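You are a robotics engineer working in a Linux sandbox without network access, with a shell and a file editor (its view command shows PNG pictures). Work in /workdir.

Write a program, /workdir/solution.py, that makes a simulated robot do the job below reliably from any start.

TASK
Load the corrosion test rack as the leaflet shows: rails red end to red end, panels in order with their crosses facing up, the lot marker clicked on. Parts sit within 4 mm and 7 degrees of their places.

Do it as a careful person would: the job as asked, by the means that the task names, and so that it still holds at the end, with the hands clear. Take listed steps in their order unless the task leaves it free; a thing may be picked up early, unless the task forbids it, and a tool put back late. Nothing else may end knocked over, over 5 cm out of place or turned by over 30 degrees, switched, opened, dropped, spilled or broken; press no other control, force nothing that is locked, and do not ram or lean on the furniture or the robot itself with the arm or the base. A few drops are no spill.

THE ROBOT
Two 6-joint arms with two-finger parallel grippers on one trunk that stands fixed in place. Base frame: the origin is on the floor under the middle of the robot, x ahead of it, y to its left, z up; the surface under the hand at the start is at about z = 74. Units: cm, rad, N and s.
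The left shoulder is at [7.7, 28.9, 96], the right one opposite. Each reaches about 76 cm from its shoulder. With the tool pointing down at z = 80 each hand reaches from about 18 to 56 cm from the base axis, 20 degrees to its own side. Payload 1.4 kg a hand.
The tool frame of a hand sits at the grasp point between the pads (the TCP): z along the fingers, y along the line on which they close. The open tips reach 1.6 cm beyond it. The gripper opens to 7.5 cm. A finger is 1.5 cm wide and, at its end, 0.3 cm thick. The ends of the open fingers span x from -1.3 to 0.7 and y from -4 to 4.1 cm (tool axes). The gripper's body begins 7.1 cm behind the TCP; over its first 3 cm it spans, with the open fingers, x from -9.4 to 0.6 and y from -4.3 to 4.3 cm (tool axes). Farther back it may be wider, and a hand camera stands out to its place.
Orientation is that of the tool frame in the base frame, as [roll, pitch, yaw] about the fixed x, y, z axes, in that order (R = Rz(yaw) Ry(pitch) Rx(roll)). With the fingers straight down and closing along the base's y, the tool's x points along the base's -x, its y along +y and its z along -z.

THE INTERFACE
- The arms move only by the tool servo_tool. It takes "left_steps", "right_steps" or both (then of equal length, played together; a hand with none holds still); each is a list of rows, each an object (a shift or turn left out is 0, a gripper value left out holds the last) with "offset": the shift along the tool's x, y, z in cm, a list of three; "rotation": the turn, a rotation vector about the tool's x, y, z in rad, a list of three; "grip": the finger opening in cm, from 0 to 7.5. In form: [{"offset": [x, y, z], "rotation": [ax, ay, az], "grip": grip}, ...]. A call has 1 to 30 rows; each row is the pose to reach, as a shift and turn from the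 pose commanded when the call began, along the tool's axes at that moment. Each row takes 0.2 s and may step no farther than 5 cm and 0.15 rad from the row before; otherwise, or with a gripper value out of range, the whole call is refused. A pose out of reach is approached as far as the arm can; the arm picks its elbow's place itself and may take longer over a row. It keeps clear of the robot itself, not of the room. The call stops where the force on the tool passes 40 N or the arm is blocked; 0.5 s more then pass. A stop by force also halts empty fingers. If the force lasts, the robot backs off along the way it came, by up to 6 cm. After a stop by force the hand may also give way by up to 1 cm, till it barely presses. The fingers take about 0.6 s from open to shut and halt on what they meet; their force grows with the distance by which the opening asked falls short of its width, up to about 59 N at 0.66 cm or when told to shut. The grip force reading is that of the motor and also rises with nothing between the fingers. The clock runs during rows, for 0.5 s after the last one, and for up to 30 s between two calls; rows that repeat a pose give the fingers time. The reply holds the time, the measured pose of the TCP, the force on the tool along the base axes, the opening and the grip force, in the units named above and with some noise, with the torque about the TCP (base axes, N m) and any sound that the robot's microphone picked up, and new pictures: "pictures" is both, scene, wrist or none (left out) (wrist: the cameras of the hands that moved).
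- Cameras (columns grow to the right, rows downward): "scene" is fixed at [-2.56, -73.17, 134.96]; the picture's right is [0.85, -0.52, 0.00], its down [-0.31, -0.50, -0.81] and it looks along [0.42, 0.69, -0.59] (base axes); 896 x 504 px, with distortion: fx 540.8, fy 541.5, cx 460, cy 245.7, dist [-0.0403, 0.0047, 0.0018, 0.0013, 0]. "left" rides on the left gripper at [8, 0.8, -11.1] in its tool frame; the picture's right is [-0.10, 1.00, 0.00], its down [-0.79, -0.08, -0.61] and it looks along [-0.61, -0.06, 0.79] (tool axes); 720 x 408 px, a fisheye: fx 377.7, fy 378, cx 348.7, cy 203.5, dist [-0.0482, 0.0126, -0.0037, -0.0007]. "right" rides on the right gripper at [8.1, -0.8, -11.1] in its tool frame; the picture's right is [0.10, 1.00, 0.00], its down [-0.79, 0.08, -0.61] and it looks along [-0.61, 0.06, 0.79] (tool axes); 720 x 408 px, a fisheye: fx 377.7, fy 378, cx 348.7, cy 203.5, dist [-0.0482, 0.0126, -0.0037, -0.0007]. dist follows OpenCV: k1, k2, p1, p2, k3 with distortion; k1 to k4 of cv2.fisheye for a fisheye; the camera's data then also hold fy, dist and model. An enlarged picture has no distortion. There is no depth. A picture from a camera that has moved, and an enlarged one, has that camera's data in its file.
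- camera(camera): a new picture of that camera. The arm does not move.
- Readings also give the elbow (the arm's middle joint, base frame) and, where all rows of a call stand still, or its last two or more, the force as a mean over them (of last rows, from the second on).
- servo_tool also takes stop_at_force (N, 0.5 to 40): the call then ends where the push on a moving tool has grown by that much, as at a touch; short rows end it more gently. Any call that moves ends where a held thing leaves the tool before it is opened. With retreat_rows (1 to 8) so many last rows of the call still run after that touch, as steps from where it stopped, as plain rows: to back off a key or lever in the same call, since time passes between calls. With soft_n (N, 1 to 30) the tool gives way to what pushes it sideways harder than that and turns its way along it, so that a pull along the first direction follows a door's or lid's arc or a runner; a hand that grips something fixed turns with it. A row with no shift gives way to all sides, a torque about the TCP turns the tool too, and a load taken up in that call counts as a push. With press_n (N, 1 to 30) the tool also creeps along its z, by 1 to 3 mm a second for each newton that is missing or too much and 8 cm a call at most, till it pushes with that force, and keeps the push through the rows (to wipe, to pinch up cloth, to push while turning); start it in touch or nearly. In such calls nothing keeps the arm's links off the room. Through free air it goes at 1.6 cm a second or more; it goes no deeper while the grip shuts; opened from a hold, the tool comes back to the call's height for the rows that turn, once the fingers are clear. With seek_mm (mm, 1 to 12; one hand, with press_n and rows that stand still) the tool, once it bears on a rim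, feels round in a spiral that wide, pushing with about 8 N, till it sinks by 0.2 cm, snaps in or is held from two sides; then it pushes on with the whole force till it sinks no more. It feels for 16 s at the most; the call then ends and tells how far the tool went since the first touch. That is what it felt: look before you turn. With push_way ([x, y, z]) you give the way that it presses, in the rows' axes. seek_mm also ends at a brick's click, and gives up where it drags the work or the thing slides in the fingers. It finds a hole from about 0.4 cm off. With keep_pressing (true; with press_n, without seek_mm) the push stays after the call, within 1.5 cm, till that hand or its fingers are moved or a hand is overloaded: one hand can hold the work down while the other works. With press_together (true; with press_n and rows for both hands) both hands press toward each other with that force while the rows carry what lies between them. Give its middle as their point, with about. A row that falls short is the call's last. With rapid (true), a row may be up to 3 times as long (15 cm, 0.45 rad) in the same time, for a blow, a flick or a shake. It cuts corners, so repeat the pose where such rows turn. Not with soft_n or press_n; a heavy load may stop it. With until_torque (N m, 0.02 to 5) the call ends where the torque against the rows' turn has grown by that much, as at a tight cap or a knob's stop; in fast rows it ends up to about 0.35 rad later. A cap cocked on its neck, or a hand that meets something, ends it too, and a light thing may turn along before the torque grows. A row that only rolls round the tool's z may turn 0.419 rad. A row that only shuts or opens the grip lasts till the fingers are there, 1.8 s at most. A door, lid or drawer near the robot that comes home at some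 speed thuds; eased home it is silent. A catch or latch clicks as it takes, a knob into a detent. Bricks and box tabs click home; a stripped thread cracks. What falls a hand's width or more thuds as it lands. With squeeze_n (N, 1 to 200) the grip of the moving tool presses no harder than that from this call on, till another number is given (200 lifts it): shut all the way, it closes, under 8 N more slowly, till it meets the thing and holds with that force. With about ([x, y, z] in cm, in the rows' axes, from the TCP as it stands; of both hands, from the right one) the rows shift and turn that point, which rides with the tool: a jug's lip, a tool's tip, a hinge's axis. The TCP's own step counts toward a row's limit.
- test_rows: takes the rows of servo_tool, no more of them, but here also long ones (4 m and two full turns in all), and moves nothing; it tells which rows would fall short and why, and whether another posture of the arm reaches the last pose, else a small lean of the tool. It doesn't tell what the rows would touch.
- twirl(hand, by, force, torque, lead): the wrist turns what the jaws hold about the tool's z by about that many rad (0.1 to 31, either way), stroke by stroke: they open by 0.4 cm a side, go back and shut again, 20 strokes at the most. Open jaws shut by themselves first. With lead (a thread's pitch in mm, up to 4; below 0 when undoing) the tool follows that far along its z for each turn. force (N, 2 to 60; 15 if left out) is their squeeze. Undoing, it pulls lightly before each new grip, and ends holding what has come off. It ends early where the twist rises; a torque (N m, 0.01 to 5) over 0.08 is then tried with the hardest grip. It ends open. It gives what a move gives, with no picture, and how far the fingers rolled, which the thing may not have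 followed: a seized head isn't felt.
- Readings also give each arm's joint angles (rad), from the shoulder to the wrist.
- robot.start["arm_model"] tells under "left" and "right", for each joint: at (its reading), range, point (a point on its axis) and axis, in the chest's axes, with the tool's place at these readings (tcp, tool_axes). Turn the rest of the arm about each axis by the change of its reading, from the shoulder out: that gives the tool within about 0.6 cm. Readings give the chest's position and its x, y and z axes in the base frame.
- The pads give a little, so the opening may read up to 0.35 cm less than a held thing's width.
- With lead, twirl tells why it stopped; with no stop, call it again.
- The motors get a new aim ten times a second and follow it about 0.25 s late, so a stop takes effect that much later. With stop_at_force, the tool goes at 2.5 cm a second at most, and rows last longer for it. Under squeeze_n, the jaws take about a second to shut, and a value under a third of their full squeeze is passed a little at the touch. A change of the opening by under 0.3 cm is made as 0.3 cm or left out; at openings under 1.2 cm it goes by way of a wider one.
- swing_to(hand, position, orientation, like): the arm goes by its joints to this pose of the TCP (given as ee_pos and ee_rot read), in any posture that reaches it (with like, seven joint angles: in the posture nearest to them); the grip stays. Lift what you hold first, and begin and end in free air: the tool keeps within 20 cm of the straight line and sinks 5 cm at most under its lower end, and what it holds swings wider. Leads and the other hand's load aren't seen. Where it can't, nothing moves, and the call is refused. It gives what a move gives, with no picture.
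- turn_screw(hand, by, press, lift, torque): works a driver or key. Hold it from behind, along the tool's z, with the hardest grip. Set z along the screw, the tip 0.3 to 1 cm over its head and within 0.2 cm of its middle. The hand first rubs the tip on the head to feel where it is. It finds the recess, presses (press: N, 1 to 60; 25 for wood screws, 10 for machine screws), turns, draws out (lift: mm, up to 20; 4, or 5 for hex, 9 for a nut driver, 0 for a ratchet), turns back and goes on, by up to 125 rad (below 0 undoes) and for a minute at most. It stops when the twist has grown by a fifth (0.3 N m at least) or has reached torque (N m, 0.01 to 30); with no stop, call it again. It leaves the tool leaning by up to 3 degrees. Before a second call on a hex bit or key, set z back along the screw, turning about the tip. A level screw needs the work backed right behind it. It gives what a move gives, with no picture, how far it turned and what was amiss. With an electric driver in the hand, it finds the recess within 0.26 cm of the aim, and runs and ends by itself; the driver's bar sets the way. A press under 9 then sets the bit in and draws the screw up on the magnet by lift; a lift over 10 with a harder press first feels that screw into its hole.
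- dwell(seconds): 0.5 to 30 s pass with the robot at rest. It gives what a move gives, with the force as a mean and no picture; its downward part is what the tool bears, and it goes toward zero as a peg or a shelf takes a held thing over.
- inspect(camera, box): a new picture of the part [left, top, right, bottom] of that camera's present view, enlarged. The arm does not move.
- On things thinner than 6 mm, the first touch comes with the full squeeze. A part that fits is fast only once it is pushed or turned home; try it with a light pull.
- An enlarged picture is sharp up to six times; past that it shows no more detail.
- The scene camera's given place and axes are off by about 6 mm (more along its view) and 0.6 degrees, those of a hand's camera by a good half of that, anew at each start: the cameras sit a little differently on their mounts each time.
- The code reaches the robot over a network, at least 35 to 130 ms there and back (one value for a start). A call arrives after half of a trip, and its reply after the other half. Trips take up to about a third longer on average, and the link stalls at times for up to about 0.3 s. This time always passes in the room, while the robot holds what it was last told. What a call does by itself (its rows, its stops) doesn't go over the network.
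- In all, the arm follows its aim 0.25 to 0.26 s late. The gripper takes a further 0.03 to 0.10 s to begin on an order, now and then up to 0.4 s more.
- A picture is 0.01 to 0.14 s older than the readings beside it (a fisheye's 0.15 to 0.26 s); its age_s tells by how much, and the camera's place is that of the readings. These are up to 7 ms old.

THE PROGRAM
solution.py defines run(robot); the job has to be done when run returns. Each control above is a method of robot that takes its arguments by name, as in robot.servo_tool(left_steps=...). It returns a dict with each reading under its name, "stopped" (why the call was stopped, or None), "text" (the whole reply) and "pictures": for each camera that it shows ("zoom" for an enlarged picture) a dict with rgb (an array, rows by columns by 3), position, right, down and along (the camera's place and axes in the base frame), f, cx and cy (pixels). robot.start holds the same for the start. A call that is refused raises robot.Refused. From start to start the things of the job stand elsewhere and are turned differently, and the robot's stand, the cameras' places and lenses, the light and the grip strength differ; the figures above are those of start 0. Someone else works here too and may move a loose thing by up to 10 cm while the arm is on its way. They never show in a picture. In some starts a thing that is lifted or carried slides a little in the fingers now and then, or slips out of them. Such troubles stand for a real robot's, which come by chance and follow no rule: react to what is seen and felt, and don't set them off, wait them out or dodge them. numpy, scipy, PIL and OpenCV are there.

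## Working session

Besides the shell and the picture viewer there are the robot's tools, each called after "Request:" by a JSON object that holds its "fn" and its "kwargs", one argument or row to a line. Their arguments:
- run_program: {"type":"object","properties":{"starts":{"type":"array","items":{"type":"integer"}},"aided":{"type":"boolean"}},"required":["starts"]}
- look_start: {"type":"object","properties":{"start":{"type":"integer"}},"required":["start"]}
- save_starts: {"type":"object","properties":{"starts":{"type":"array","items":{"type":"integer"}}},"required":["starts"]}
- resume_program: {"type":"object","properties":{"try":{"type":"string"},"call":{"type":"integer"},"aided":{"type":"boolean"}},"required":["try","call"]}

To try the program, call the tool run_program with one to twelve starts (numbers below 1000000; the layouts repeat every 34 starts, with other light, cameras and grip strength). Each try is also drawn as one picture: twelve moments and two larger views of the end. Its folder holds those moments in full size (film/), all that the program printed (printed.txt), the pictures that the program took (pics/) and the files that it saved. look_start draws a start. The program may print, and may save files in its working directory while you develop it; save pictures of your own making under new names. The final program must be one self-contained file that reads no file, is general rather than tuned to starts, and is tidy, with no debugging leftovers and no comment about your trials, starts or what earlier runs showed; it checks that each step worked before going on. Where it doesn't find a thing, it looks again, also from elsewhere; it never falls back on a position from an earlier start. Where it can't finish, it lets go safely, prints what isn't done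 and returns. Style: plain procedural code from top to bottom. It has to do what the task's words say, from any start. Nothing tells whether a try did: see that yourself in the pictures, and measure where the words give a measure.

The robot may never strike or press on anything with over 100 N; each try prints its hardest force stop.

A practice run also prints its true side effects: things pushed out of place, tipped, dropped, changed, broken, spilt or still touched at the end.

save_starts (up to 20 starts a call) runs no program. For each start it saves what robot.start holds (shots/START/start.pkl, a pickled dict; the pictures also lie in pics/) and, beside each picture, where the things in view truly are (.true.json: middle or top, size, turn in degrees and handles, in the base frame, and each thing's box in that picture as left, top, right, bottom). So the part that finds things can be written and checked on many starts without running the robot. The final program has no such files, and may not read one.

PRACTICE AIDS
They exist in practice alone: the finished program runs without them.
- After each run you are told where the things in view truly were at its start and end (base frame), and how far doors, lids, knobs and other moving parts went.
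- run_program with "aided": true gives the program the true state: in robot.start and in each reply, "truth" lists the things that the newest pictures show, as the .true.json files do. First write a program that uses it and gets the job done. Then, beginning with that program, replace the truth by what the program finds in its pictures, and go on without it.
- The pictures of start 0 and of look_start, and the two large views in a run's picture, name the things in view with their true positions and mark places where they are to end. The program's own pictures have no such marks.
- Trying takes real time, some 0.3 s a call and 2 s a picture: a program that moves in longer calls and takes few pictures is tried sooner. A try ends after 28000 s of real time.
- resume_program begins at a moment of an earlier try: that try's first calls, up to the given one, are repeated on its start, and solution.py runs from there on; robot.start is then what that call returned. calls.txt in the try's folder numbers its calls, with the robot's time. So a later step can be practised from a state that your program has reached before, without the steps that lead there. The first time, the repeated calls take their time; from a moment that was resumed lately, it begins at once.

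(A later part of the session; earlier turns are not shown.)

```bash
cd /workdir; cat src/30_arm.py src/40_motion.py
```

```text
# ---------------------------------------------------------------- arm geometry and clearance

SIDE = {'left': 1.0, 'right': -1.0}
LOWEST = np.array([-2.583, -1.535, 0.035, -1.535, 0.035, -2.059])
HIGHEST = np.array([3.019, 2.059, 3.054, 1.535, 3.106, 2.059])
SHOULDER_OUT, UPPER_ARM, FOREARM, ELBOW_BEND, WRIST, TOOL_LENGTH, TOOL_OFFSET = 2.0, 26.4, 25.22, 0.2404, 7.39, 16.65, 4.4


def arm_axis(hand):
    return np.array([6.0, 30.0 * SIDE[hand], 96.0])


def in_plane(azimuth, angle):
    """The direction at an angle from upright, in the plane of an arm."""
    return np.stack([np.sin(angle) * np.cos(azimuth), np.sin(angle) * np.sin(azimuth), np.cos(angle)], -1)


def forward(hand, joints):
    """The tool's pose, the places of shoulder, elbow, wrist and hub, and the axis of the hub."""
    q, side = np.moveaxis(np.asarray(joints, float), -1, 0), SIDE[hand]
    azimuth, pitch = -side * q[0], q[1] + q[2] + q[3]
    shoulder = arm_axis(hand) + SHOULDER_OUT * in_plane(azimuth, 0 * pitch + np.pi / 2)
    elbow = shoulder + UPPER_ARM * in_plane(azimuth, q[1])
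    wrist = elbow + FOREARM * in_plane(azimuth, q[1] + q[2] - ELBOW_BEND)
    along, inward = in_plane(azimuth, pitch), in_plane(azimuth, pitch + np.pi / 2)
    across, hub = np.cross(along, inward), wrist + WRIST * along
    swing, roll = (side * (q[4] - np.pi / 2))[..., None], (-side * q[5])[..., None]
    z = np.cos(swing) * along + np.sin(swing) * across
    x = np.cos(roll) * inward + np.sin(roll) * np.cross(z, inward)
    pose = np.zeros(pitch.shape + (4, 4))
    pose[..., :3, :] = np.stack([x, np.cross(z, x), z, hub + TOOL_LENGTH * z + TOOL_OFFSET * x], -1)
    pose[..., 3, 3] = 1
    return pose, (shoulder, elbow, wrist, hub, inward)


def solve(hand, pose):
    """The joint angles for a tool pose, and the room left to the nearest limit (below 0: out of reach)."""
    side, x, z = SIDE[hand], pose[..., :3, 0], pose[..., :3, 2]
    hub = pose[..., :3, 3] - TOOL_LENGTH * z - TOOL_OFFSET * x - arm_axis(hand)
    azimuth = np.arctan2(hub[..., 1], hub[..., 0])
    outward = in_plane(azimuth, 0 * azimuth + np.pi / 2)
    swing = np.arcsin(np.clip((z * np.cross(Z, outward)).sum(-1), -1, 1))
    pitch = np.arctan2((z * outward).sum(-1), z[..., 2]) % (2 * np.pi)
    out = np.hypot(hub[..., 0], hub[..., 1]) - SHOULDER_OUT - WRIST * np.sin(pitch)
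    up = hub[..., 2] - WRIST * np.cos(pitch)
    span = np.hypot(out, up)
    bend = np.arccos(np.clip((span ** 2 - UPPER_ARM ** 2 - FOREARM ** 2) / (2 * UPPER_ARM * FOREARM), -1, 1))
    lift = np.arctan2(out, up) - np.arctan2(FOREARM * np.sin(bend), UPPER_ARM + FOREARM * np.cos(bend))
    inward = in_plane(azimuth, pitch + np.pi / 2)
    roll = np.arctan2((x * np.cross(z, inward)).sum(-1), (x * inward).sum(-1))
    elbow = bend + ELBOW_BEND
    joints = np.stack([-side * azimuth, lift, elbow, pitch - lift - elbow, np.pi / 2 + side * swing, -side * roll], -1)
    return joints, np.minimum(np.minimum(joints - LOWEST, HIGHEST - joints).min(-1), 0.1 * (UPPER_ARM + FOREARM - span))


def hand_balls(opening):
    """Balls (x, y, z, radius) that cover a hand, with more margin the farther they are from the tips."""
    def make():
        balls, z, cuts = [], FINGER[0][0] - 0.17, np.array(FINGER[::-1]).T
        while z > -7:
            x0, x1, y0, y1 = (np.interp(z, cuts[0], row) for row in cuts[1:])
            r = (y1 - y0) / 2
            for x in np.linspace(x0 + r, x1 - r, min(4, int((x1 - x0) / (2 * r)) + 1)):
                balls += [(x, s * (opening / 2 + y0 + r), z, 1.1 * r + 0.02) for s in (-1, 1)]
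            z -= max(2.2 * r, 0.5)
        balls += [(x, y, -8.4, 2.1) for x in np.linspace(-8, -0.8, 4) for y in np.linspace(-3.6, 3.6, 4)]
        balls += [(-TOOL_OFFSET, 0, z, 3.7) for z in (-12, -15, -18)]
        return np.array(balls + [(8.8, 0, -12.1, 2.8), (5, 0, -12.8, 1.8), (1.5, 0, -13, 2)])
    return cached(('hand', round(opening, 1)), make)


def part_balls(kind, hold):
    """Balls that cover a part, in the frame that holds it."""
    if kind == 'rail':
        balls = [(x, 0, z, 0.45) for x in np.linspace(-9.6, 9.6, 13) for z in (0.4, 2.6)]
    elif kind == 'panel':
        balls = [(0, y, z, 0.25) for y in np.linspace(-2.35, 2.35, 4) for z in np.linspace(0.15, 7.35, 6)]
    elif kind == 'base':
        balls = [(x, y, z, 0.8) for x in np.linspace(-11.7, 11.7, 13) for y in (-2.5, 2.5) for z in (0.8, 2.6)]
    else:
        balls = [(0, 0, z, 1.0) for z in (-0.5, 0.5)]
    balls = np.array(balls)
    return np.column_stack([apply(hold, balls[:, :3]), balls[:, 3]])


def arm_balls(hand, joints, balls):
    """The given balls of a hand and those of its arm, in the base frame."""
    tool, (shoulder, elbow, wrist, hub, inward) = forward(hand, joints)
    links = [(shoulder + (elbow - shoulder) * t, 6) for t in (0.5, 0.75, 1)]
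    links += [(elbow + (wrist - elbow) * t, 5) for t in (0.25, 0.5, 0.75, 1)]
    links += [(hub - 5 * inward, 4.2), ((hub + wrist) / 2 - 4 * inward, 4.2)]
    centres = np.concatenate([apply(tool, balls[:, :3]), np.stack([centre for centre, _ in links], -2)], -2)
    return centres.astype(np.float32), np.concatenate([balls[:, 3], [r for _, r in links]]).astype(np.float32)


BOXES = {
    'board': [(-16, 16, -35, 35, -2, 0)] + [(x - 0.7, x + 0.7, y - 3.1, y + 3.1, 0, 1.42) for x, y in PANEL_HOLDERS]
    + [(x - 0.88, x + 0.88, -10.5, 10.5, 0, 0.72) for x in RAIL_HOLDERS],
    'base': [(-12.5, 12.5, -3.3, 3.3, 0, RACK_FLOOR), (11, 11.8, -0.4, 0.4, 0, 4.4),
             (-12.5, -9.2, -3.3, 3.3, 0, RACK_TOP), (9.2, 12.5, -3.3, 3.3, 0, RACK_TOP),
             (-12.5, 12.5, -3.3, -2.78, 0, RACK_TOP), (-12.5, 12.5, 2.78, 3.3, 0, RACK_TOP)],
    'rail': [(-10, 10, -0.4, 0.4, 0, 3)],
    'panel': [(-0.15, 0.15, -2.5, 2.5, 0, 7.5)],
    'marker': [(-0.9, 0.9, -0.9, 0.9, -1.3, 1.3)],
}


def boxes_of(kind, pose):
    """Boxes that cover a thing, each as a pose and half sizes."""
    if kind == 'leaflet':
        return [(pose @ frame(turn=0.504 * Y) @ frame((5, 0, 15)), np.array([5.2, 21.5, 15.8]))]
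    spans = np.array(BOXES[kind], float).reshape(-1, 3, 2)
    return [(pose @ frame(span.mean(1)), np.ptp(span, axis=1) / 2) for span in spans]


def obstacles(skip=()):
    boxes = [(frame((0, 0, TABLE_Z - 50)), np.array([200, 200, 50])),
             (frame((4.6, 0, 83)), np.array([12.8, 44, 3.6])), (frame((-5, 0, 130)), np.array([4, 4, 45]))]
    for name, thing in THINGS.items():
        if name not in skip and not thing['hand']:
            boxes += boxes_of(thing['kind'], thing['pose'])
    return boxes


def box_gaps(centres, radii, boxes, far=4.0):
    """For each set of balls, the gap to the nearest box, up to a limit."""
    gaps = np.full(centres.shape[:-2], far)
    low, high = centres.reshape(-1, 3).min(0) - far - radii.max(), centres.reshape(-1, 3).max(0) + far + radii.max()
    for pose, half in boxes:
        reach = np.abs(pose[:3, :3]) @ half
        if (pose[:3, 3] + reach > low).all() and (pose[:3, 3] - reach < high).all():
            pose = pose.astype(np.float32)
            out = np.abs((centres - pose[:3, 3]) @ pose[:3, :3]) - half.astype(np.float32)
            inside = np.minimum(np.maximum(np.maximum(out[..., 0], out[..., 1]), out[..., 2]), 0)
            np.maximum(out, 0, out=out)
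            gaps = np.minimum(gaps, (np.sqrt(np.einsum('...i,...i', out, out)) + inside - radii).min(-1))
    return gaps


def ball_gaps(one, other):
    """The gap between two sets of balls, each given as centres and radii; the first may be a stack."""
    a, b = one[0] - other[0][0], other[0] - other[0][0]
    squares = (a * a).sum(-1)[..., None] + (b * b).sum(-1) - 2 * a @ b.T
    return ((np.sqrt(np.maximum(squares, 0)) - other[1]).min(-1) - one[1]).min(-1)


# ---------------------------------------------------------------- moving the arms
# The readings are some millimetres and degrees off the true pose. Every picture from a hand tells
# that error at one pose, and a linear model (joint offsets, sag, a skewed tool) carries it to others.

FIX_WEIGHTS = np.array([10, 10, 10, 250, 250, 250])


class Stuck(Exception):
    """A step that cannot be done as planned."""


def note(reply):
    for hand, arm in ARMS.items():
        if hand + '_ee_pos' in reply:
            arm['read'] = frame(reply[hand + '_ee_pos'], Rotation.from_euler('xyz', reply[hand + '_ee_rot']).as_rotvec())
            arm['opening'], arm['force'] = reply[hand + '_opening'], np.array(reply[hand + '_wrist_force'])
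    carry_along()
    return reply


def error_terms(hand, read):
    _, (shoulder, elbow, wrist, hub, inward) = forward(hand, solve(hand, read)[0])
    across, z = unit(np.cross(Z, shoulder - arm_axis(hand))), read[..., :3, 2]
    axes = np.stack([0 * z + Z, across, across, across, inward, z], -2)
    points = np.stack([0 * z + arm_axis(hand), shoulder, elbow, wrist, hub, hub], -2)
    by_joint = np.swapaxes(np.concatenate([np.cross(axes, read[..., None, :3, 3] - points), axes], -1), -1, -2)
    torque = sum(np.cross(axes, place[..., None, :] - points)[..., 2] * mass * (np.arange(6) < last)
                 for place, mass, last in ((elbow, 0.5, 2), (wrist, 1.0, 3), (hub + 8 * z, 0.7, 5)))
    in_tool, in_room = np.zeros_like(by_joint), 0 * by_joint + np.diag([0.7, 0.7, 0.3, 0.004, 0.004, 0.01])
    in_tool[..., :3, :3], in_tool[..., 3:, 3:] = 0.1 * read[..., :3, :3], 0.03 * read[..., :3, :3]
    return np.concatenate([0.03 * by_joint, (by_joint * torque[..., None, :])[..., 1:5] / [3000, 2000, 400, 300], in_tool, in_room], -1)


def reading_error(hand, read):
    arm = ARMS[hand]
    distance, angle = apart(arm['fix'], read)
    return error_terms(hand, read) @ arm['model'] + arm['rest'] * np.exp(-(distance / 15) ** 2 - (angle / 0.6) ** 2)[..., None]


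def reading_doubt(hand):
    """The covariance of the error that is still left in the hand's pose."""
    terms = error_terms(hand, ARMS[hand]['read'])
    return terms @ inv(ARMS[hand]['normal']) @ terms.T + np.diag(1.5 / FIX_WEIGHTS) ** 2


def learn_error(hand, true, weight=1.0):
    arm = ARMS[hand]
    terms, error = error_terms(hand, arm['read']), change_of(arm['read'], true)
    distance, angle = apart(arm['fix'], arm['read'])
    weights = (FIX_WEIGHTS * weight * (0.3 if distance < 3 and angle < 0.1 else 1.0)) ** 2
    arm['normal'] += terms.T * weights @ terms
    arm['sum'] += terms.T * weights @ error
    arm['model'] = np.linalg.solve(arm['normal'], arm['sum'])
    arm['fix'], arm['rest'] = arm['read'], error - terms @ arm['model']
    carry_along()


def tool_pose(hand):
    return moved(ARMS[hand]['read'], reading_error(hand, ARMS[hand]['read']))


def reading_for(hand, true):
    read = true
    for _ in range(3 if true.ndim == 2 else 1):
        read = moved(true, -reading_error(hand, read))
    return read


def carry_along():
    for thing in THINGS.values():
        if thing['hand']:
            thing['pose'] = tool_pose(thing['hand']) @ thing['hold']
        elif thing['seated'] and 'base' in THINGS:
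            thing['pose'] = THINGS['base']['pose'] @ thing['seat']


def load_of(hand):
    return next((name for name, thing in THINGS.items() if thing['hand'] == hand), None)


def follow(hand, path, share=0.1, **options):
    """Plays a list of poses, given as readings, and keeps track of the pose that is commanded.

    The given share of the arm's lag at the end is made up for in the moves that follow."""
    arm = ARMS[hand]
    for first in range(0, len(path), 28):
        part = np.array(path[first:first + 28])
        rows = [dict(offset=step[:3, 3].tolist(), rotation=turn_of(step).tolist()) for step in inv(arm['order']) @ part]
        reply = note(STATE['robot'].servo_tool(**{hand + '_steps': rows + rows[-1:]}, **options))
        log('  servo', hand, len(rows), reply.get('sound', ''), 'F', arm['force'], 'op', arm['opening'], 'lag', change_of(part[-1], arm['read']) * [1, 1, 1, 57, 57, 57], reply=reply)  #DBG
        if reply['stopped']:
            passed = np.array([pose for a, b in zip([arm['order'], *part], part) for pose in line(a, b, 0.05)])
            distances, angles = apart(passed, arm['read'])
            nearest = (distances + 10 * angles).argmin()
            arm['order'] = passed[nearest] if distances[nearest] < 0.6 and angles[nearest] < 0.03 else arm['read']
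            return reply
        arm['order'] = part[-1]
    arm['order'] = moved(arm['order'], share * change_of(arm['order'], arm['read']))
    return reply


def line(start, goal, step=1.5):
    change = change_of(start, goal)
    count = int(max(1, np.ceil(norm(change[:3]) / step), np.ceil(norm(change[3:]) / min(0.08, step / 10))))
    return [moved(start, change * (k + 1) / count) for k in range(count)]


def move_line(hand, goal, step=1.5, **options):
    return follow(hand, line(ARMS[hand]['order'], reading_for(hand, goal), step), **options)


def feel_along(hand, goals, slack=0.45):
    """Goes through poses in short steps; gives up, and says so, where something holds the tool back."""
    for start, goal in zip([tool_pose(hand), *goals], goals):
        for pose in line(start, goal, 0.6):
            stopped = move_line(hand, pose, 0.25, share=0, stop_at_force=35)['stopped']
            if stopped or apart(tool_pose(hand), pose)[0] > slack:
                return False
    return True


def set_grip(hand, opening, rows=2, **options):
    steps = [dict(grip=float(np.clip(opening, 0, 7.5)))] * rows
    reply = note(STATE['robot'].servo_tool(**{hand + '_steps': steps}, **options))
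    log('grip', hand, opening, reply['stopped'], reply.get('sound'), 'op', ARMS[hand]['opening'], 'F', ARMS[hand]['force'], reply[hand + '_gripper_force'], reply=reply)  #DBG
    return reply


def carried_balls(hand):
    name, balls = load_of(hand), hand_balls(ARMS[hand]['opening'])
    return np.vstack([balls, part_balls(THINGS[name]['kind'], THINGS[name]['hold'])]) if name else balls


def free_space(hand, joints):
    """The gap between an arm, with its load, and all else, for a stack of joint angles."""
    other = OTHER[hand]
    own = arm_balls(hand, joints, carried_balls(hand))
    others = arm_balls(other, solve(other, tool_pose(other))[0], carried_balls(other))
    gaps = box_gaps(*own, obstacles())
    near = (norm(own[0] - others[0][0], axis=-1).min(-1) < 30) | (ball_gaps(own, (others[0][-9:], others[1][-9:])) < 5)
    if near.any():
        gaps[near] = np.minimum(gaps[near], ball_gaps((own[0][near], own[1]), others))
    hub = forward(hand, joints)[1][3] - arm_axis(hand)
    return np.minimum(gaps, (hub * in_plane(-SIDE[hand] * joints[..., 0], 0 * joints[..., 0] + np.pi / 2)).sum(-1) - 10)


def between(hand, here, there, spacing):
    """Joint angles on the line from here to there, so close that no part of the hand moves farther than the spacing."""
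    poses = forward(hand, np.linspace(here, there, 9))[0]
    distances, angles = apart(poses[:-1], poses[1:])
    return np.linspace(here, there, 2 + int(8.4 * np.maximum(distances, 27 * angles).max() / spacing))[1:]


def route(hand, start, goal):
    """Joint angles to pass through on a clear way from start to goal, or None. Where need be it rises at both ends."""
    ends = np.array([start, goal])
    end_gaps, end_poses = free_space(hand, ends), forward(hand, ends)[0]

    def clear(joints, margin):
        distances = norm(forward(hand, joints)[0][..., None, :3, 3] - end_poses[:, :3, 3], axis=-1)
        return (free_space(hand, joints) >= np.minimum((end_gaps - 0.25 + 0.1 * distances).min(-1), margin)).all(-1)

    if clear(between(hand, start, goal, 1.2), 3.5):
        return ends
    for noise, margin in ((0.03, 3.5), (0.15, 3.5), (0.3, 3.5), (0.15, 2), (0.3, 2), (0.5, 2), (0.5, 2), (0.7, 2)):
        lifts = RANDOM.uniform(0, 10, (40, 2, 1)) * (Z + RANDOM.normal(size=(40, 2, 3)) * noise)
        lifted, room = solve(hand, shifted(end_poses, lifts))
        lifted = np.where(room[..., None] > 0.03, lifted, ends)
        vias = lifted[:, :1] + np.diff(lifted, axis=1) * np.sort(RANDOM.uniform(0, 1, (40, 2, 1)), 1)
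        vias += noise * ((RANDOM.normal(size=(40, 1, 6)) + 0.4 * RANDOM.normal(size=(40, 2, 6))) * [0.5, 1, 1, 1, 0.7, 0.7] - [0, 0.7, 0, 0, 0, 0])
        vias = np.clip(vias, LOWEST + [0.1, 0.1, 0.4, 0.1, 0.3, 0.1], HIGHEST - 0.1)
        ways = np.concatenate([np.tile(start, (40, 1, 1)), lifted[:, :1], vias, lifted[:, 1:], np.tile(goal, (40, 1, 1))], 1)
        ways = ways[clear(np.linspace(ways[:, :-1], ways[:, 1:], 5, False, axis=2).reshape(40, -1, 6), margin)]
        for way in ways[np.argsort(norm(np.diff(ways, axis=1), axis=-1).sum(1))][:8]:
            if clear(np.vstack([between(hand, here, there, 1.2) for here, there in zip(way, way[1:])]), margin):
                return way
    return None


def travel(hand, goal):
    """Takes the tool to a pose through free air."""
    start, (end, room) = solve(hand, tool_pose(hand))[0], solve(hand, goal)
    corners = route(hand, start, end) if room > -0.02 else None
    if corners is None:
        raise Stuck('no clear way for the %s hand' % hand)
    ends = np.array([solve(hand, ARMS[hand]['order'])[0], solve(hand, reading_for(hand, goal))[0]])
    corners = corners + np.linspace(ends[0] - start, ends[1] - end, len(corners))
    corners[1:] = np.clip(corners[1:], LOWEST + [0.02, 0.02, 0.3, 0.02, 0.02, 0.02], HIGHEST - 0.02)
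    path = []
    for here, there in zip(corners, corners[1:]):
        path += list(forward(hand, np.vstack([between(hand, here, there, 3.5), there]))[0])
    reply = follow(hand, path)
    if apart(ARMS[hand]['read'], path[-1])[0] > 2.5:
        raise Stuck('the %s hand stopped on its way: %s' % (hand, reply['stopped']))
```

```bash
cd /workdir; cat src/50_vision.py
```

```text
# ---------------------------------------------------------------- fitting the model to pictures

def given_pose(picture):
    left, _, right = np.linalg.svd(np.array([picture['right'], picture['down'], picture['along']]).T)
    pose = frame(picture['position'])
    pose[:3, :3] = left @ right
    return pose


def robot_bodies():
    """The robot as it hides things from a camera."""
    bodies = [dict(name='robot', shape=shape('chest'), pose=np.eye(4), camera='')]
    for hand in HANDS:
        tool, opening = tool_pose(hand), ARMS[hand]['opening']
        bodies.append(dict(name=hand + ' fingers', shape=shape('fingers', round(opening, 2)), pose=tool, camera=hand))
        bodies.append(dict(name='robot', shape=shape('palm', round(opening, 1)), pose=tool, camera=hand))
        joints = [arm_axis(hand) - 10 * Z, *forward(hand, solve(hand, tool)[0])[1][:4], apply(tool, [(-TOOL_OFFSET, 0, -12)])[0]]
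        for a, b, length, radius in zip(joints, joints[1:], (10, 26, 25, 7, 5), (5, 5, 4.5, 4.5, 3.5)):
            way = unit(b - a)
            pose = from_axes(unit(np.cross(way, (1, 2, 3))), way, a)
            bodies.append(dict(name='robot', shape=shape('link', length, radius), pose=pose, camera=hand))
    return bodies


def make_view(camera, picture, pose):
    rgb = np.ascontiguousarray(picture['rgb'])
    zoomed = not picture.get('model')
    return dict(camera=camera, rgb=rgb, smooth=cv2.GaussianBlur(rgb.astype(np.float32), (0, 0), 0.7), size=np.array(rgb.shape[1::-1]),
                focal=np.array([picture['f'], picture.get('fy', picture['f'])]),
                centre=np.array([picture['cx'], picture['cy']]) - 0.5 * zoomed,
                dist=np.zeros(5) if zoomed else np.array(picture['dist'], float),
                fisheye=picture.get('model') == 'fisheye', pose=pose, given=given_pose(picture), robot=robot_bodies(), maps={})


def project(view, points):
    """The pixels of points; those that the lens cannot show land far outside the picture."""
    x, y, z = np.moveaxis((points - view['pose'][:3, 3]) @ view['pose'][:3, :3], -1, 0)
    k, radius = view['dist'], np.maximum(np.hypot(x, y), 1e-9)
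    angle = np.arctan2(radius, z)
    if view['fisheye']:
        scale = angle * np.polyval([*k[::-1], 1], angle ** 2) / radius
        x, y = x * scale, y * scale
    else:
        x, y = x / np.maximum(z, 1e-3), y / np.maximum(z, 1e-3)
        r2 = x * x + y * y
        scale = np.polyval([k[4], k[1], k[0], 1], r2)
        x, y = x * scale + 2 * k[2] * x * y + k[3] * (r2 + 2 * x * x), y * scale + k[2] * (r2 + 2 * y * y) + 2 * k[3] * x * y
    pixels = np.stack([x, y], -1) * view['focal'] + view['centre']
    pixels[angle > (0.9 if k.any() and not view['fisheye'] else 1.3)] = -1e4
    return pixels


def rays_of(view, pixels):
    flat = (np.asarray(pixels, float) - view['centre']) / view['focal']
    undistort = cv2.fisheye.undistortPoints if view['fisheye'] else cv2.undistortPoints
    flat = undistort(flat.reshape(-1, 1, 2), np.eye(3), view['dist'])[:, 0]
    return unit(np.column_stack([flat, np.ones(len(flat))])) @ view['pose'][:3, :3].T


def inside(view, pixels, rim=3):
    return ((pixels > rim) & (pixels < view['size'] - 1 - rim)).all(-1)


def sample(image, pixels):
    columns = np.clip(np.rint(pixels[..., 0]), 0, image.shape[1] - 1).astype(int)
    return image[np.clip(np.rint(pixels[..., 1]), 0, image.shape[0] - 1).astype(int), columns]


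def cast(origin, rays, bodies):
    """For each ray the first hit: its depth, the normal and paint there, and the number of the body."""
    depth, normal = np.full(len(rays), 1e9), np.zeros((len(rays), 3))
    paint, owner = np.full(len(rays), '', 'U6'), np.full(len(rays), -1)
    for number, body in enumerate(bodies):
        turn = body['pose'][:3, :3]
        start, ways = (origin - body['pose'][:3, 3]) @ turn, rays @ turn
        for solid in body['shape']['solids']:
            middle, planes = solid['middle'] - start, solid['planes']
            along = ways @ middle
            near = np.nonzero((middle @ middle - along * along < solid['radius'] ** 2) & (along > -solid['radius']))[0]
            if len(near):
                slope = ways[near] @ planes[:, :3].T
                cross = -(planes[:, 3] + planes[:, :3] @ start) / np.where(np.abs(slope) < 1e-9, 1e-9, slope)
                entry = np.where(slope <= -1e-9, cross, -1e9)
                face, entry = entry.argmax(1), entry.max(1)
                hit = (entry < np.where(slope > -1e-9, cross, 1e9).min(1)) & (entry > 0) & (entry < depth[near])
                near = near[hit]
                depth[near], normal[near], paint[near], owner[near] = entry[hit], planes[face[hit], :3] @ turn.T, solid['paint'], number
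    return depth, normal, paint, owner


def scene_of(view, movers=()):
    """All bodies in a view, beginning with the movers."""
    names = [body['name'] for body in movers]
    return list(movers) + [body for body in list(THINGS.values()) + view['robot'] if body['name'] not in names]


def visible_edges(view, movers):
    """Points on the movers' edges that show in a view, the edges' normals in the picture, and their owners."""
    origin, bodies, focal = view['pose'][:3, 3], scene_of(view, movers), view['focal'][0]
    points = np.vstack([apply(body['pose'], body['shape']['points']) for body in movers])
    ways = np.vstack([body['shape']['ways'] @ body['pose'][:3, :3].T for body in movers])
    owners = np.concatenate([np.full(len(body['shape']['points']), k) for k, body in enumerate(movers)])
    rays, depth = unit(points - origin), norm(points - origin, axis=1)
    aside = np.cross(rays, ways)
    keep = np.nonzero(inside(view, project(view, points)) & (norm(aside, axis=1) > 0.15))[0]
    if len(keep) > 2500:
        keep = keep[RANDOM.uniform(size=len(keep)) < np.maximum(focal / depth[keep] / 15, 2500 / len(keep))]
    keep = keep[cast(origin, rays[keep], bodies)[0] > depth[keep] - 0.03]
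    a, b = (cast(origin, unit(rays[keep] + s * unit(aside[keep]) / focal), bodies) for s in (1.5, -1.5))
    differs = (a[2] != b[2]) | ((a[1] * b[1]).sum(1) < 0.85) | (np.abs(a[0] - b[0]) > 0.5 + depth[keep] * 15 / focal)
    keep = keep[differs & (np.minimum(a[0], b[0]) > depth[keep] * (1 - 8 / focal) - 0.1)]
    along = unit(project(view, points[keep] + 0.01 * ways[keep]) - project(view, points[keep]))
    return points[keep], along[:, ::-1] * [-1, 1], owners[keep]


def edge_map(view, blur):
    """How near each pixel is to an edge, for twelve directions of the edge's normal."""
    if blur not in view['maps']:
        light = np.log(cv2.GaussianBlur(view['smooth'], (0, 0), max(0.5, blur / 4)) + 40)
        gx, gy = cv2.Sobel(light, cv2.CV_32F, 1, 0) / 8, cv2.Sobel(light, cv2.CV_32F, 0, 1) / 8
        xx, xy, yy = (np.einsum('ijk,ijk->ij', a, b) for a, b in ((gx, gx), (gx, gy), (gy, gy)))
        shrink, layers = max(1, int(blur // 2)), []
        if shrink > 2:
            xx, xy, yy = (cv2.resize(a, None, fx=0.5, fy=0.5, interpolation=cv2.INTER_AREA) for a in (xx, xy, yy))
        for angle in np.arange(12) * np.pi / 12:
            across = (xx + yy) / 2 + (xx - yy) * float(np.cos(2 * angle) / 2) + xy * float(np.sin(2 * angle))
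            edge = np.maximum(np.sqrt(np.abs(across)) - 2.5 * np.sqrt(np.abs(xx + yy - across)), 0) ** 2
            edge = cv2.resize(edge / (edge + 0.0004), (view['size'] // shrink).tolist(), interpolation=cv2.INTER_AREA)
            layers.append(cv2.GaussianBlur(edge, (0, 0), blur / shrink))
        view['maps'][blur] = np.array(layers)
    return view['maps'][blur]


def edge_score(view, blur, pixels, normals):
    layers = edge_map(view, blur)
    limit = np.array(layers.shape[:0:-1])
    cells = np.clip((pixels + 0.5) * (limit / view['size']), 0, limit - 1).astype(int)
    return layers[np.rint(np.arctan2(normals[..., 1], normals[..., 0]) * 12 / np.pi).astype(int) % 12, cells[..., 1], cells[..., 0]]


def edge_peaks(view, pixels, normals, reach):
    """Along each normal: where the picture's edges lie, and how clear they are."""
    steps, profile = np.arange(-reach - 2, reach + 3), 0
    for aside in range(-2, 3):
        spots = ((pixels + aside * normals[:, ::-1] * [-1, 1])[:, None] + steps[:, None] * normals[:, None]).astype(np.float32)
        profile = profile + cv2.remap(view['smooth'], spots, None, cv2.INTER_LINEAR, borderMode=cv2.BORDER_REPLICATE) / 5
    slope = norm(profile[:, 2:] - profile[:, :-2], axis=2)
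    before, here, after = slope[:, :-2], slope[:, 1:-1], slope[:, 2:]
    contrast, peak = (here / (profile[:, 2:-2].mean(2) + 40)) ** 2, (here > before) & (here >= after)
    places = steps[2:-2] + peak * 0.5 * (before - after) / np.minimum(before - 2 * here + after, -1e-6)
    return places, peak * contrast / (contrast + 0.0036)


def pixel_motion(view, points, pivot):
    """The pixels of points, and how they move with a shift and a turn about the pivot."""
    pixels = project(view, points)
    by_shift = np.stack([(project(view, points + 1e-3 * axis) - pixels) / 1e-3 for axis in (X, Y, Z)], -1)
    return pixels, np.concatenate([by_shift, np.cross((points - pivot)[:, None], by_shift)], -1)


def about(pivot, change):
    return moved(frame(pivot), change) @ frame(-pivot)


def coarse_search(view, points, normals, pivot, doubt):
    """The likeliest change within the doubt, from random tries on ever sharper edge maps."""
    some = RANDOM.permutation(len(points))[:400]
    pixels, motion = pixel_motion(view, points[some], pivot)
    across = np.einsum('ni,nij->nj', normals[some], motion)
    spread = np.sqrt(np.einsum('ni,ij,nj->n', across, doubt, across).mean())
    tries = RANDOM.multivariate_normal(np.zeros(6), doubt, int(np.clip(250 * spread, 500, 5000)))
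    tries[0] = 0
    for blur in (12, 8, 5, 3, 2):
        if blur < max(0.8 * spread, 2.5):
            spots = pixels + (tries @ motion.reshape(-1, 6).T).reshape(len(tries), -1, 2)
            cost = np.einsum('ni,ij,nj->n', tries, inv(doubt), tries)
            best = tries[np.argsort(-edge_score(view, blur, spots, normals[some]).mean(1) * (1 - 0.004 * cost))[:40]]
            near = inv(across.T @ across / len(some) / (0.35 * blur) ** 2 + 4 * inv(doubt))
            tries = np.vstack([best, np.repeat(best, 40, 0) + RANDOM.multivariate_normal(np.zeros(6), (near + near.T) / 2, 1600)])
    return tries[0]


def fit(views, movers, pivot, doubt, search=True):
    """The motion that lays the movers' edges on those in the views.

    Also gives, for each mover, the share of its edges that were found and how many points showed,
    and the doubt (a covariance of shift and turn about the pivot) that is left."""
    change, counts, found = np.zeros(6), np.zeros(len(movers)), np.zeros(len(movers))
    seen = [(view, *visible_edges(view, movers)) for view in views]
    seen = [entry for entry in seen if len(entry[1]) > 5]
    if not seen:
        return np.eye(4), found, counts, doubt
    if search:
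        change = coarse_search(*seen[0][:3], pivot, doubt)
    for width in (3, 2, 1.4, 1):
        terms = []
        for view, points, normals, owners in seen:
            pixels, motion = pixel_motion(view, apply(about(pivot, change), points), pivot + change[:3])
            reach = width * (1 if view['dist'].any() else np.sqrt(width))
            terms.append((np.einsum('ni,nij->nj', normals, motion), *edge_peaks(view, pixels, normals, int(3 * reach + 1)), reach, owners))
        step = np.zeros(6)
        for _ in range(4):
            normal, found = 15 * inv(doubt), np.zeros(len(movers))
            pull = -normal @ change
            for across, places, clarity, reach, owners in terms:
                match = clarity * np.exp(-0.5 * ((places - (across @ step)[:, None]) / reach) ** 2)
                total = match.sum(1)
                normal = normal + across.T * (total / (total + 0.2)) @ across
                pull = pull + across.T @ ((match * places).sum(1) / (total + 0.2))
                found += np.bincount(owners, match.max(1), len(movers))
            step = np.linalg.solve(normal, pull)
        change = change + step
    counts = sum(np.bincount(entry[3], minlength=len(movers)) for entry in seen)
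    return about(pivot, change), found / np.maximum(counts, 1), counts, 15 * inv(normal)


def doubt_of(shifts, turns, axes=np.eye(4)):
    """A covariance of shift and turn, from deviations along the axes of a pose."""
    turn = np.kron(np.eye(2), axes[:3, :3])
    return turn @ np.diag(np.concatenate([shifts * np.ones(3), turns * np.ones(3)]) ** 2) @ turn.T
```

```bash
cd /workdir; cat src/60_find.py
```

```text
# ---------------------------------------------------------------- finding things

# Colours as the mean and spread of log(R/G), log(B/G) and the log of the brightest channel.
COLOURS = (('wood', 0.12, -0.25, 5.5, 0.04, 0.05, 0.17), ('wood', 0.02, -0.2, 5.58, 0.025, 0.05, 0.02),
           ('pale', 0.06, -0.1, 5.2, 0.045, 0.06, 0.25), ('pale', 0.0, 0.0, 5.3, 0.035, 0.045, 0.3),
           ('dark', 0.04, -0.05, 4.3, 0.06, 0.1, 0.28), ('red', 0.85, -0.02, 5.35, 0.25, 0.1, 0.3),
           ('orange', 0.53, -0.56, 5.3, 0.13, 0.17, 0.25), ('yellow', 0.2, -0.85, 5.3, 0.07, 0.25, 0.2),
           ('green', -0.28, -0.46, 5.0, 0.14, 0.12, 0.3), ('blue', -0.18, 0.36, 5.3, 0.1, 0.14, 0.35))
PAINTS = {'wood': ['wood'], 'white': ['pale'], 'grey': ['pale', 'dark'], 'red': ['red'], 'orange': ['orange'],
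          'zinc': ['pale'], 'copper': ['orange'], 'black': ['dark'], 'blue': ['blue'], 'yellow': ['yellow'],
          'green': ['green'], 'paper': ['pale'], 'table': ['blue']}
# For each kind: the middle of its telling colour, and the ways it can rest (a turn and the height of its origin).
KEY_POINTS = {'base': (-11, 0, 2.9), 'rail': (-8.6, 0, 2.2), 'panel': (0, 0, 3.75), 'marker': (0, 0, 0)}
RESTS = {'base': [(0 * X, 0)],
         'rail': [(0 * X, 0), (np.pi / 2 * X, 0.4), (-np.pi / 2 * X, 0.4), (np.pi * X, 3)],
         'panel': [(np.pi / 2 * Y, 0.15), (-np.pi / 2 * Y, 0.15)],
         'marker': [(np.pi / 2 * Y, 0.9), (0 * X, 1.3)]}


def kind_of(name):
    return 'rail' if name in RAILS else 'panel' if name in PANELS else name


def new_thing(name, pose):
    return dict(name=name, kind=kind_of(name), shape=shape(kind_of(name)), pose=pose, hand=None, seated=False, votes=0.0, sure=False)


def colour_numbers(rgb):
    red, green, blue = np.moveaxis(np.log(rgb.astype(np.float32) + 12), -1, 0)
    values = (red - green, blue - green, np.maximum(np.maximum(red, green), blue))
    costs = [sum(((value - row[1 + k]) / row[4 + k]) ** 2 + 2 * float(np.log(row[4 + k])) for k, value in enumerate(values))
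             for row in COLOURS]
    return np.argmin(costs, 0)


def painted(view, paint):
    """Which pixels have the colour of a paint."""
    if 'colours' not in view:
        view['colours'] = colour_numbers(view['smooth'])
    return np.isin([row[0] for row in COLOURS], PAINTS.get(paint, []))[view['colours']]


def spots_of(thing):
    """Points on a thing's surface, with their normals and paints."""
    def make():
        found, corners = [], thing['shape']['points']
        for origin in 100 * unit(np.array(block(-1, 1, -1.1, 1.1, -1.2, 1.2) + list(np.eye(3)) + list(-np.eye(3)))):
            rays = unit(RANDOM.uniform(corners.min(0), corners.max(0), (24, 3)) - origin)
            depth, normal, paint, owner = cast(origin, rays, [dict(shape=thing['shape'], pose=np.eye(4))])
            found.append([part[owner == 0] for part in (origin + rays * depth[:, None], normal, paint)])
        return [np.concatenate(parts) for parts in zip(*found)]
    points, normals, paints = cached(('spots', thing['kind']), make)
    return points, normals, np.where(paints == 'coat', thing['name'], paints)


def showing(view, thing, points, normals):
    """The pixels of points on a thing, and which of them can be seen."""
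    points, origin = apply(thing['pose'], points), view['pose'][:3, 3]
    pixels, rays = project(view, points), unit(points - origin)
    facing = (normals @ thing['pose'][:3, :3].T * rays).sum(1) < -0.2
    return pixels, facing & inside(view, pixels) & (cast(origin, rays, scene_of(view, [thing]))[0] > norm(points - origin, axis=1) - 0.1)


def paint_share(views, thing):
    """The share of the thing's visible surface that has its colour, and how many points of it show."""
    points, normals, paints = spots_of(thing)
    right = []
    for view in views:
        pixels, seen = showing(view, thing, points, normals)
        right += [sample(painted(view, paint), pixels[seen & (paints == paint)]) for paint in set(paints)]
    right = np.concatenate(right)
    return right.sum() / max(len(right), 1), len(right)


def ground(points):
    """The height of the board or the table under points."""
    local = apply(inv(THINGS['board']['pose']), points)
    return np.where((np.abs(local[..., 0]) < 16) & (np.abs(local[..., 1]) < 35), BOARD_Z, TABLE_Z)


def on_plane(view, pixels, height):
    rays, origin = rays_of(view, pixels), view['pose'][:3, 3]
    return origin + rays * ((height - origin[2]) / np.minimum(rays[:, 2], -1e-3))[:, None]


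def pixel_grid(view, step):
    return np.stack(np.meshgrid(*(np.arange(step // 2, size, step) for size in view['size'])), -1)


def evidence(view, paints):
    """How far off the known things are in each pixel, and for each paint how strongly a pixel speaks for
    a new thing: fully where it has that colour unaccounted for, by half where something known has it too."""
    grid, bodies = pixel_grid(view, 3), scene_of(view)
    depth, _, paint, owner = cast(view['pose'][:3, 3], rays_of(view, grid.reshape(-1, 2)), bodies)
    paint = np.where(paint == 'coat', np.array([body['name'] for body in bodies])[owner], paint)
    local = apply(inv(THINGS['board']['pose']), on_plane(view, grid.reshape(-1, 2), BOARD_Z))
    paint = np.where(owner < 0, np.where((np.abs(local[:, :2]) > (32, 52)).any(1), 'paper', 'table'), paint)

    def enlarged(values):
        return cv2.resize(values.reshape(grid.shape[:2]).astype(np.float32), view['size'].tolist(), interpolation=cv2.INTER_NEAREST)

    maps = {'depth': enlarged(depth)}
    for own in paints:
        alike = [other for other in PAINTS if set(PAINTS[other]) & set(PAINTS[own])] + ['dark', 'paper']
        maps[own] = painted(view, own) * (1 - 0.5 * cv2.dilate(enlarged(np.isin(paint, alike)), np.ones((3, 3))))
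    return maps


def colour_scores(views, evidences, thing, poses):
    """How well each pose of a thing accounts for the colours in the views, for the worst of its paints."""
    points, normals, paints = spots_of(thing)
    places, normals = apply(poses, points), normals @ np.swapaxes(poses[:, :3, :3], 1, 2)
    credit, weight = ({paint: 0 for paint in set(paints)} for _ in range(2))
    for view, maps in zip(views, evidences):
        pixels, rays = project(view, places), places - view['pose'][:3, 3]
        seen = inside(view, pixels) & ((normals * unit(rays)).sum(-1) < -0.1) & (sample(maps['depth'], pixels) > norm(rays, axis=-1) - 1)
        for paint in credit:
            own = paints == paint
            credit[paint] += (seen[:, own] * sample(maps[paint], pixels[:, own])).mean(1)
            weight[paint] += seen[:, own].mean(1)
    return np.prod([(credit[paint] + 0.02) / (weight[paint] + 0.08) for paint in credit], 0) ** (1 / len(credit))


def guesses(views, thing):
    """Resting poses of a thing that would account for colours that nothing else does, the best first."""
    paints = spots_of(thing)[2]
    key_paint, key = 'red' if 'red' in paints else paints[0], KEY_POINTS[thing['kind']]
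    evidences, found = [evidence(view, set(paints)) for view in views], []
    offsets = np.array([(0, 0, 0)] + [(r * np.cos(a), r * np.sin(a), 0) for r in (0.4, 1.0) for a in np.arange(5) * 1.257 + r])
    for view, maps in zip(views, evidences):
        blobs = cv2.morphologyEx((maps[key_paint] > 0.9).astype(np.uint8), cv2.MORPH_OPEN, np.ones((3, 3)))
        _, _, stats, middles = cv2.connectedComponentsWithStats(blobs)
        for blob in np.argsort(-stats[1:, 4])[:5] + 1:
            for turn, height in RESTS[thing['kind']]:
                poses = frame(turn=np.radians(np.arange(0, 360, 3))[:, None] * Z) @ frame(height * Z, turn)
                keys = apply(poses, [key])[:, 0]
                for floor in (BOARD_Z, TABLE_Z):
                    anchor = on_plane(view, middles[[blob]], floor + keys[0, 2])[0]
                    tries = (frame(anchor - keys + offsets[:, None]) @ poses).reshape(-1, 4, 4)
                    tries = tries[ground(apply(tries, [thing['shape']['points'].mean(0)]))[:, 0] == floor]
                    if len(tries):
                        tries = tries[np.argsort(-colour_scores([view], [maps], thing, tries))[:60]]
                        found.append(tries[colour_scores(views, evidences, thing, tries).argmax()])
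    if thing['kind'] == 'rail':
        found += [THINGS['board']['pose'] @ frame(x * X, turn * Z) for x in RAIL_HOLDERS for turn in (np.pi / 2, -np.pi / 2)]
    scores = colour_scores(views, evidences, thing, np.array(found)) if found else []
    return [(scores[k], found[k]) for k in np.argsort(scores)[::-1] if scores[k] > 0.4]


def adjust(views, thing, shift, turn, tilt=0.002):
    """Fits a resting thing to views, within a doubt; returns the share of its edges that were found, and how many points showed."""
    group = [thing] + [dict(part, pose=thing['pose'] @ part['seat']) for part in THINGS.values() if part['seated'] and thing['kind'] == 'base']
    middle = apply(thing['pose'], [thing['shape']['points'].mean(0)])[0]
    doubt = doubt_of(np.array([shift, shift, max(0.03, 3 * tilt)]), np.array([tilt, tilt, turn]))
    motion, found, counts, _ = fit(views, group, middle, doubt)
    thing['pose'] = motion @ thing['pose']
    return found @ counts / max(counts.sum(), 25), counts.sum()


def sharpest_first(views, thing):
    """The views that show a thing, beginning with the one that shows most of it."""
    points, normals, _ = spots_of(thing)
    worth = [showing(view, thing, points, normals)[1].sum() ** 2 * min(view['focal'][0] / norm((view['pose'] - thing['pose'])[:3, 3]), 25)
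             for view in views]
    return [views[k] for k in np.argsort(worth)[::-1] if worth[k] > 0]


def spot(name, views):
    """Searches views for a thing that lies loose, and enters it if it is there."""
    THINGS.pop(name, None)
    tried, best = [], (0, None)
    for _, pose in guesses(views, new_thing(name, None)):
        if len(tried) < (3 if best[1] else 6) and not any(apart(pose, other)[0] < 0.7 and apart(pose, other)[1] < 0.08 for other in tried):
            tried.append(pose)
            thing = new_thing(name, pose)
            useful = sharpest_first(views, thing)[:3]
            turn = {'marker': 0.3, 'panel': 0.12}.get(thing['kind'], 0.04)
            adjust(useful, thing, 0.4, turn)
            edges = adjust(useful, thing, 0.15, turn / 2)[0]
            if 0.25 < edges < 0.58 and not best[1]:
                tilted = dict(thing)
                adjust(useful, tilted, 0.4, turn, 0.15)
                tilted_edges = adjust(useful, tilted, 0.2, turn / 2, 0.06)[0]
                if tilted_edges > edges + 0.12:
                    thing, edges = tilted, tilted_edges
            colours, count = paint_share(useful, thing) if useful else (0, 0)
            colours *= min(1, count / 40)
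            log('   guess', name, _, thing['pose'][:3, 3], thing['pose'][:3, 2], 'edges', edges, 'colours', colours)  #DBG
            if edges > 0.5 and colours > 0.55 and edges + colours / 2 > best[0]:
                best = (edges + colours / 2, thing)
    if best[1]:
        THINGS[name] = best[1]
    return bool(best[1])


def spot_in_holders(views):
    """Enters the panels that stand in the holders of the board."""
    missing = [name for name in PANELS if name not in THINGS]
    poses = [THINGS['board']['pose'] @ frame((x, y, 0)) for x, y in PANEL_HOLDERS]
    poses = [pose for pose in poses if all(apart(pose, thing['pose'])[0] > 2 for thing in THINGS.values())]
    if missing and poses:
        shares = np.array([[paint_share(views, new_thing(name, pose)) for pose in poses] for name in missing])
        shares = shares[..., 0] * np.minimum(shares[..., 1] / 30, 1)
        for row, column in zip(*linear_sum_assignment(-shares)):
            thing = new_thing(missing[row], poses[column])
            useful = sharpest_first(views, thing)[:3]
            if shares[row, column] > 0.5 and adjust(useful, dict(thing), 0.15, 0.02, 0.02)[0] > 0.45:
                THINGS[missing[row]] = thing
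            log('   holder', missing[row], shares[row, column], missing[row] in THINGS)  #DBG


def line_contrast(view, thing, points, across, normals):
    """How clearly a thin line runs through points on a thing; None if the view cannot tell."""
    pixels, seen = showing(view, thing, points, normals)
    sideways = project(view, apply(thing['pose'], points + across)) - pixels
    along = unit(project(view, apply(thing['pose'], points + 0.1 * np.cross(across, normals))) - pixels)
    seen &= np.abs(along[:, 0] * sideways[:, 1] - along[:, 1] * sideways[:, 0]) > 1.8
    if seen.sum() < 6:
        return None
    spots = pixels[seen, None] + np.linspace(-1.6, 1.6, 17)[:, None] * sideways[seen, None]
    light = np.log(cv2.remap(view['smooth'], spots.astype(np.float32), None, cv2.INTER_LINEAR).sum(-1) + 30)
    ridge = np.median(light[:, 5:-5] - (light[:, :-10] + light[:, 10:]) / 2, 0)
    return max(-ridge.min(), ridge.max() if thing['kind'] == 'panel' else 0)


def read_marks(views, thing):
    """Turns the model of a panel or of the marker round where its cross or groove says so."""
    if thing['kind'] == 'marker':
        normals = in_plane(np.arange(32) * np.pi / 16, np.full(32, np.pi / 2))
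        lines, turns = (0.89 * normals - 0.2 * Z, np.tile(0.16 * Z, (32, 1)), normals), [np.eye(4), frame(turn=np.pi * X)]
    elif thing['kind'] == 'panel':
        arms = np.array([(0, y * t, 1.875 * t) for y in (-1.2, 1.2) for t in np.linspace(-0.9, 0.9, 10)])
        lines = (arms + (0.15, 0, 4.78), 0.3 * unit(np.cross(arms, X)), np.tile(X, (20, 1)))
        turns = [np.eye(4), frame(turn=np.pi * Z), frame(7.5 * Z, np.pi * X), frame(7.5 * Z, np.pi * Y)]
    else:
        return
    votes = thing['votes'] + np.zeros(len(turns))
    for view in views:
        contrasts = [line_contrast(view, dict(thing, pose=thing['pose'] @ turn), *lines) for turn in turns]
        log('   marks', thing['name'], [c and round(float(c), 3) for c in contrasts])  #DBG
        votes += [0 if contrast is None else np.clip((contrast - 0.04) / 0.03, -1, 2) for contrast in contrasts]
    upright = [0.5 * (thing['kind'] == 'panel') * (thing['pose'] @ turn)[2, 2] for turn in turns]
    best = int(np.argmax(votes + upright))
    thing['pose'], thing['votes'] = thing['pose'] @ turns[best], votes[np.arange(len(turns)) ^ best]
    thing['sure'] = -np.diff(np.sort(votes + upright)[::-1])[0] > 0.8
    if thing['hand']:
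        thing['hold'], thing['grasp'] = thing['hold'] @ turns[best], inv(turns[best]) @ thing['grasp']


def align_camera(view, doubt, pivot=None, still=None):
    """Corrects a view's pose by the things that stand still; returns how well they match."""
    still = still or [thing for thing in THINGS.values() if not thing['hand'] and thing['kind'] != 'leaflet']
    for shrink in (1, 9):
        motion, found, counts, _ = fit([view], still, view['pose'][:3, 3] if pivot is None else pivot, doubt / shrink)
        for body in [view] + [body for body in view['robot'] if body['camera'] == view['camera']]:
            body['pose'] = inv(motion) @ body['pose']
    return found @ counts / max(counts.sum(), 200)


def spot_board(views):
    """Finds the board by its wood colour, then by its edges and holders."""
    face = np.array([(x, y, 0) for x in np.linspace(-14.5, 14.5, 7) for y in np.linspace(-33.5, 33.5, 13)])
    rim = [(x, y, 0) for x in np.linspace(-17.5, 17.5, 9) for y in (-37, 37)]
    rim = np.array(rim + [(x, y, 0) for x in (-18, 18) for y in np.linspace(-35, 35, 15)])
    maps = [cv2.GaussianBlur(painted(view, 'wood') - 0.8 * painted(view, 'table'), (0, 0), 3) for view in views]
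    tries = RANDOM.uniform((20, -45, -np.pi / 2), (70, 45, np.pi / 2), (6000, 3))
    for noise in (3, 1.5, 0.7, 0.3, 0.15):
        poses, scores = frame(tries * (1, 1, 0) + BOARD_Z * Z, tries * Z), 0
        for view, wood in zip(views, maps):
            for points, sign in ((face, 1), (rim, -1)):
                pixels = project(view, apply(poses, points))
                scores = scores + sign * (sample(wood, pixels) * inside(view, pixels)).sum(1) * (1 if view['fisheye'] else 2)
        best = tries[np.argsort(-scores)[:20]]
        tries = np.repeat(best, 40, 0) + RANDOM.normal(size=(800, 3)) * (noise, noise, noise / 30)
    results = []
    for half_turn in (0, np.pi):
        THINGS['board'] = new_thing('board', frame((*best[0, :2], BOARD_Z), (best[0, 2] + half_turn) * Z))
        adjust(views[:1], THINGS['board'], 1.0, 0.03)
        matches = [align_camera(dict(view, camera=None), doubt_of(0.8, 0.04 if view['fisheye'] else 0.012)) for view in views]
        results.append((np.mean(sorted(matches)[-2:]), THINGS.pop('board')))
    match, board = max(results, key=lambda result: result[0])
    log('board', [round(float(result[0]), 2) for result in results], board['pose'][:3, 3], turn_of(board['pose']))  #DBG
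    if match > 0.5:
        THINGS['board'] = new_thing('board', frame((*board['pose'][:2, 3], BOARD_Z), turn_of(board['pose']) * Z))
    return match > 0.5


def spot_leaflet(views):
    """Finds where the leaflet stands, so that the arms keep clear of it."""
    face = np.array([(0.551 * z, y, z) for z in np.linspace(0.7, 25.8, 8) for y in np.linspace(-20.3, 20.3, 12)])
    rim = np.array([(0.551 * z, y, z) for z in np.linspace(0, 20, 8) for y in (-22, 22)] + [(-1, y, 0) for y in np.linspace(-20, 20, 20)])
    maps = [cv2.GaussianBlur(painted(view, 'paper') - 1.0 * (painted(view, 'table') | painted(view, 'wood')), (0, 0), 2) for view in views]
    tries = RANDOM.uniform((16, -20, -0.35), (32, 20, 0.35), (3000, 3))
    for noise in (1.5, 0.7, 0.3, 0.15):
        poses, scores = THINGS['board']['pose'] @ frame(tries * (1, 1, 0) + (TABLE_Z - BOARD_Z) * Z, tries * Z), 0
        for view, paper in zip(views, maps):
            for points, sign in ((face, 1), (rim, -1)):
                pixels = project(view, apply(poses, points))
                scores = scores + sign * (sample(paper, pixels) * inside(view, pixels)).sum(1)
        best = np.argsort(-scores)[:20]
        tries = np.repeat(tries[best], 30, 0) + RANDOM.normal(size=(600, 3)) * (noise, noise, noise / 20)
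    THINGS['leaflet'] = new_thing('leaflet', poses[best[0]])
    match = [adjust(views, THINGS['leaflet'], shift, shift / 25)[0] for shift in (1.0, 0.4)][-1]
    log('leaflet', match, (inv(THINGS['board']['pose']) @ THINGS['leaflet']['pose'])[:3, 3], turn_of(THINGS['leaflet']['pose']))  #DBG
    return match > 0.45
```

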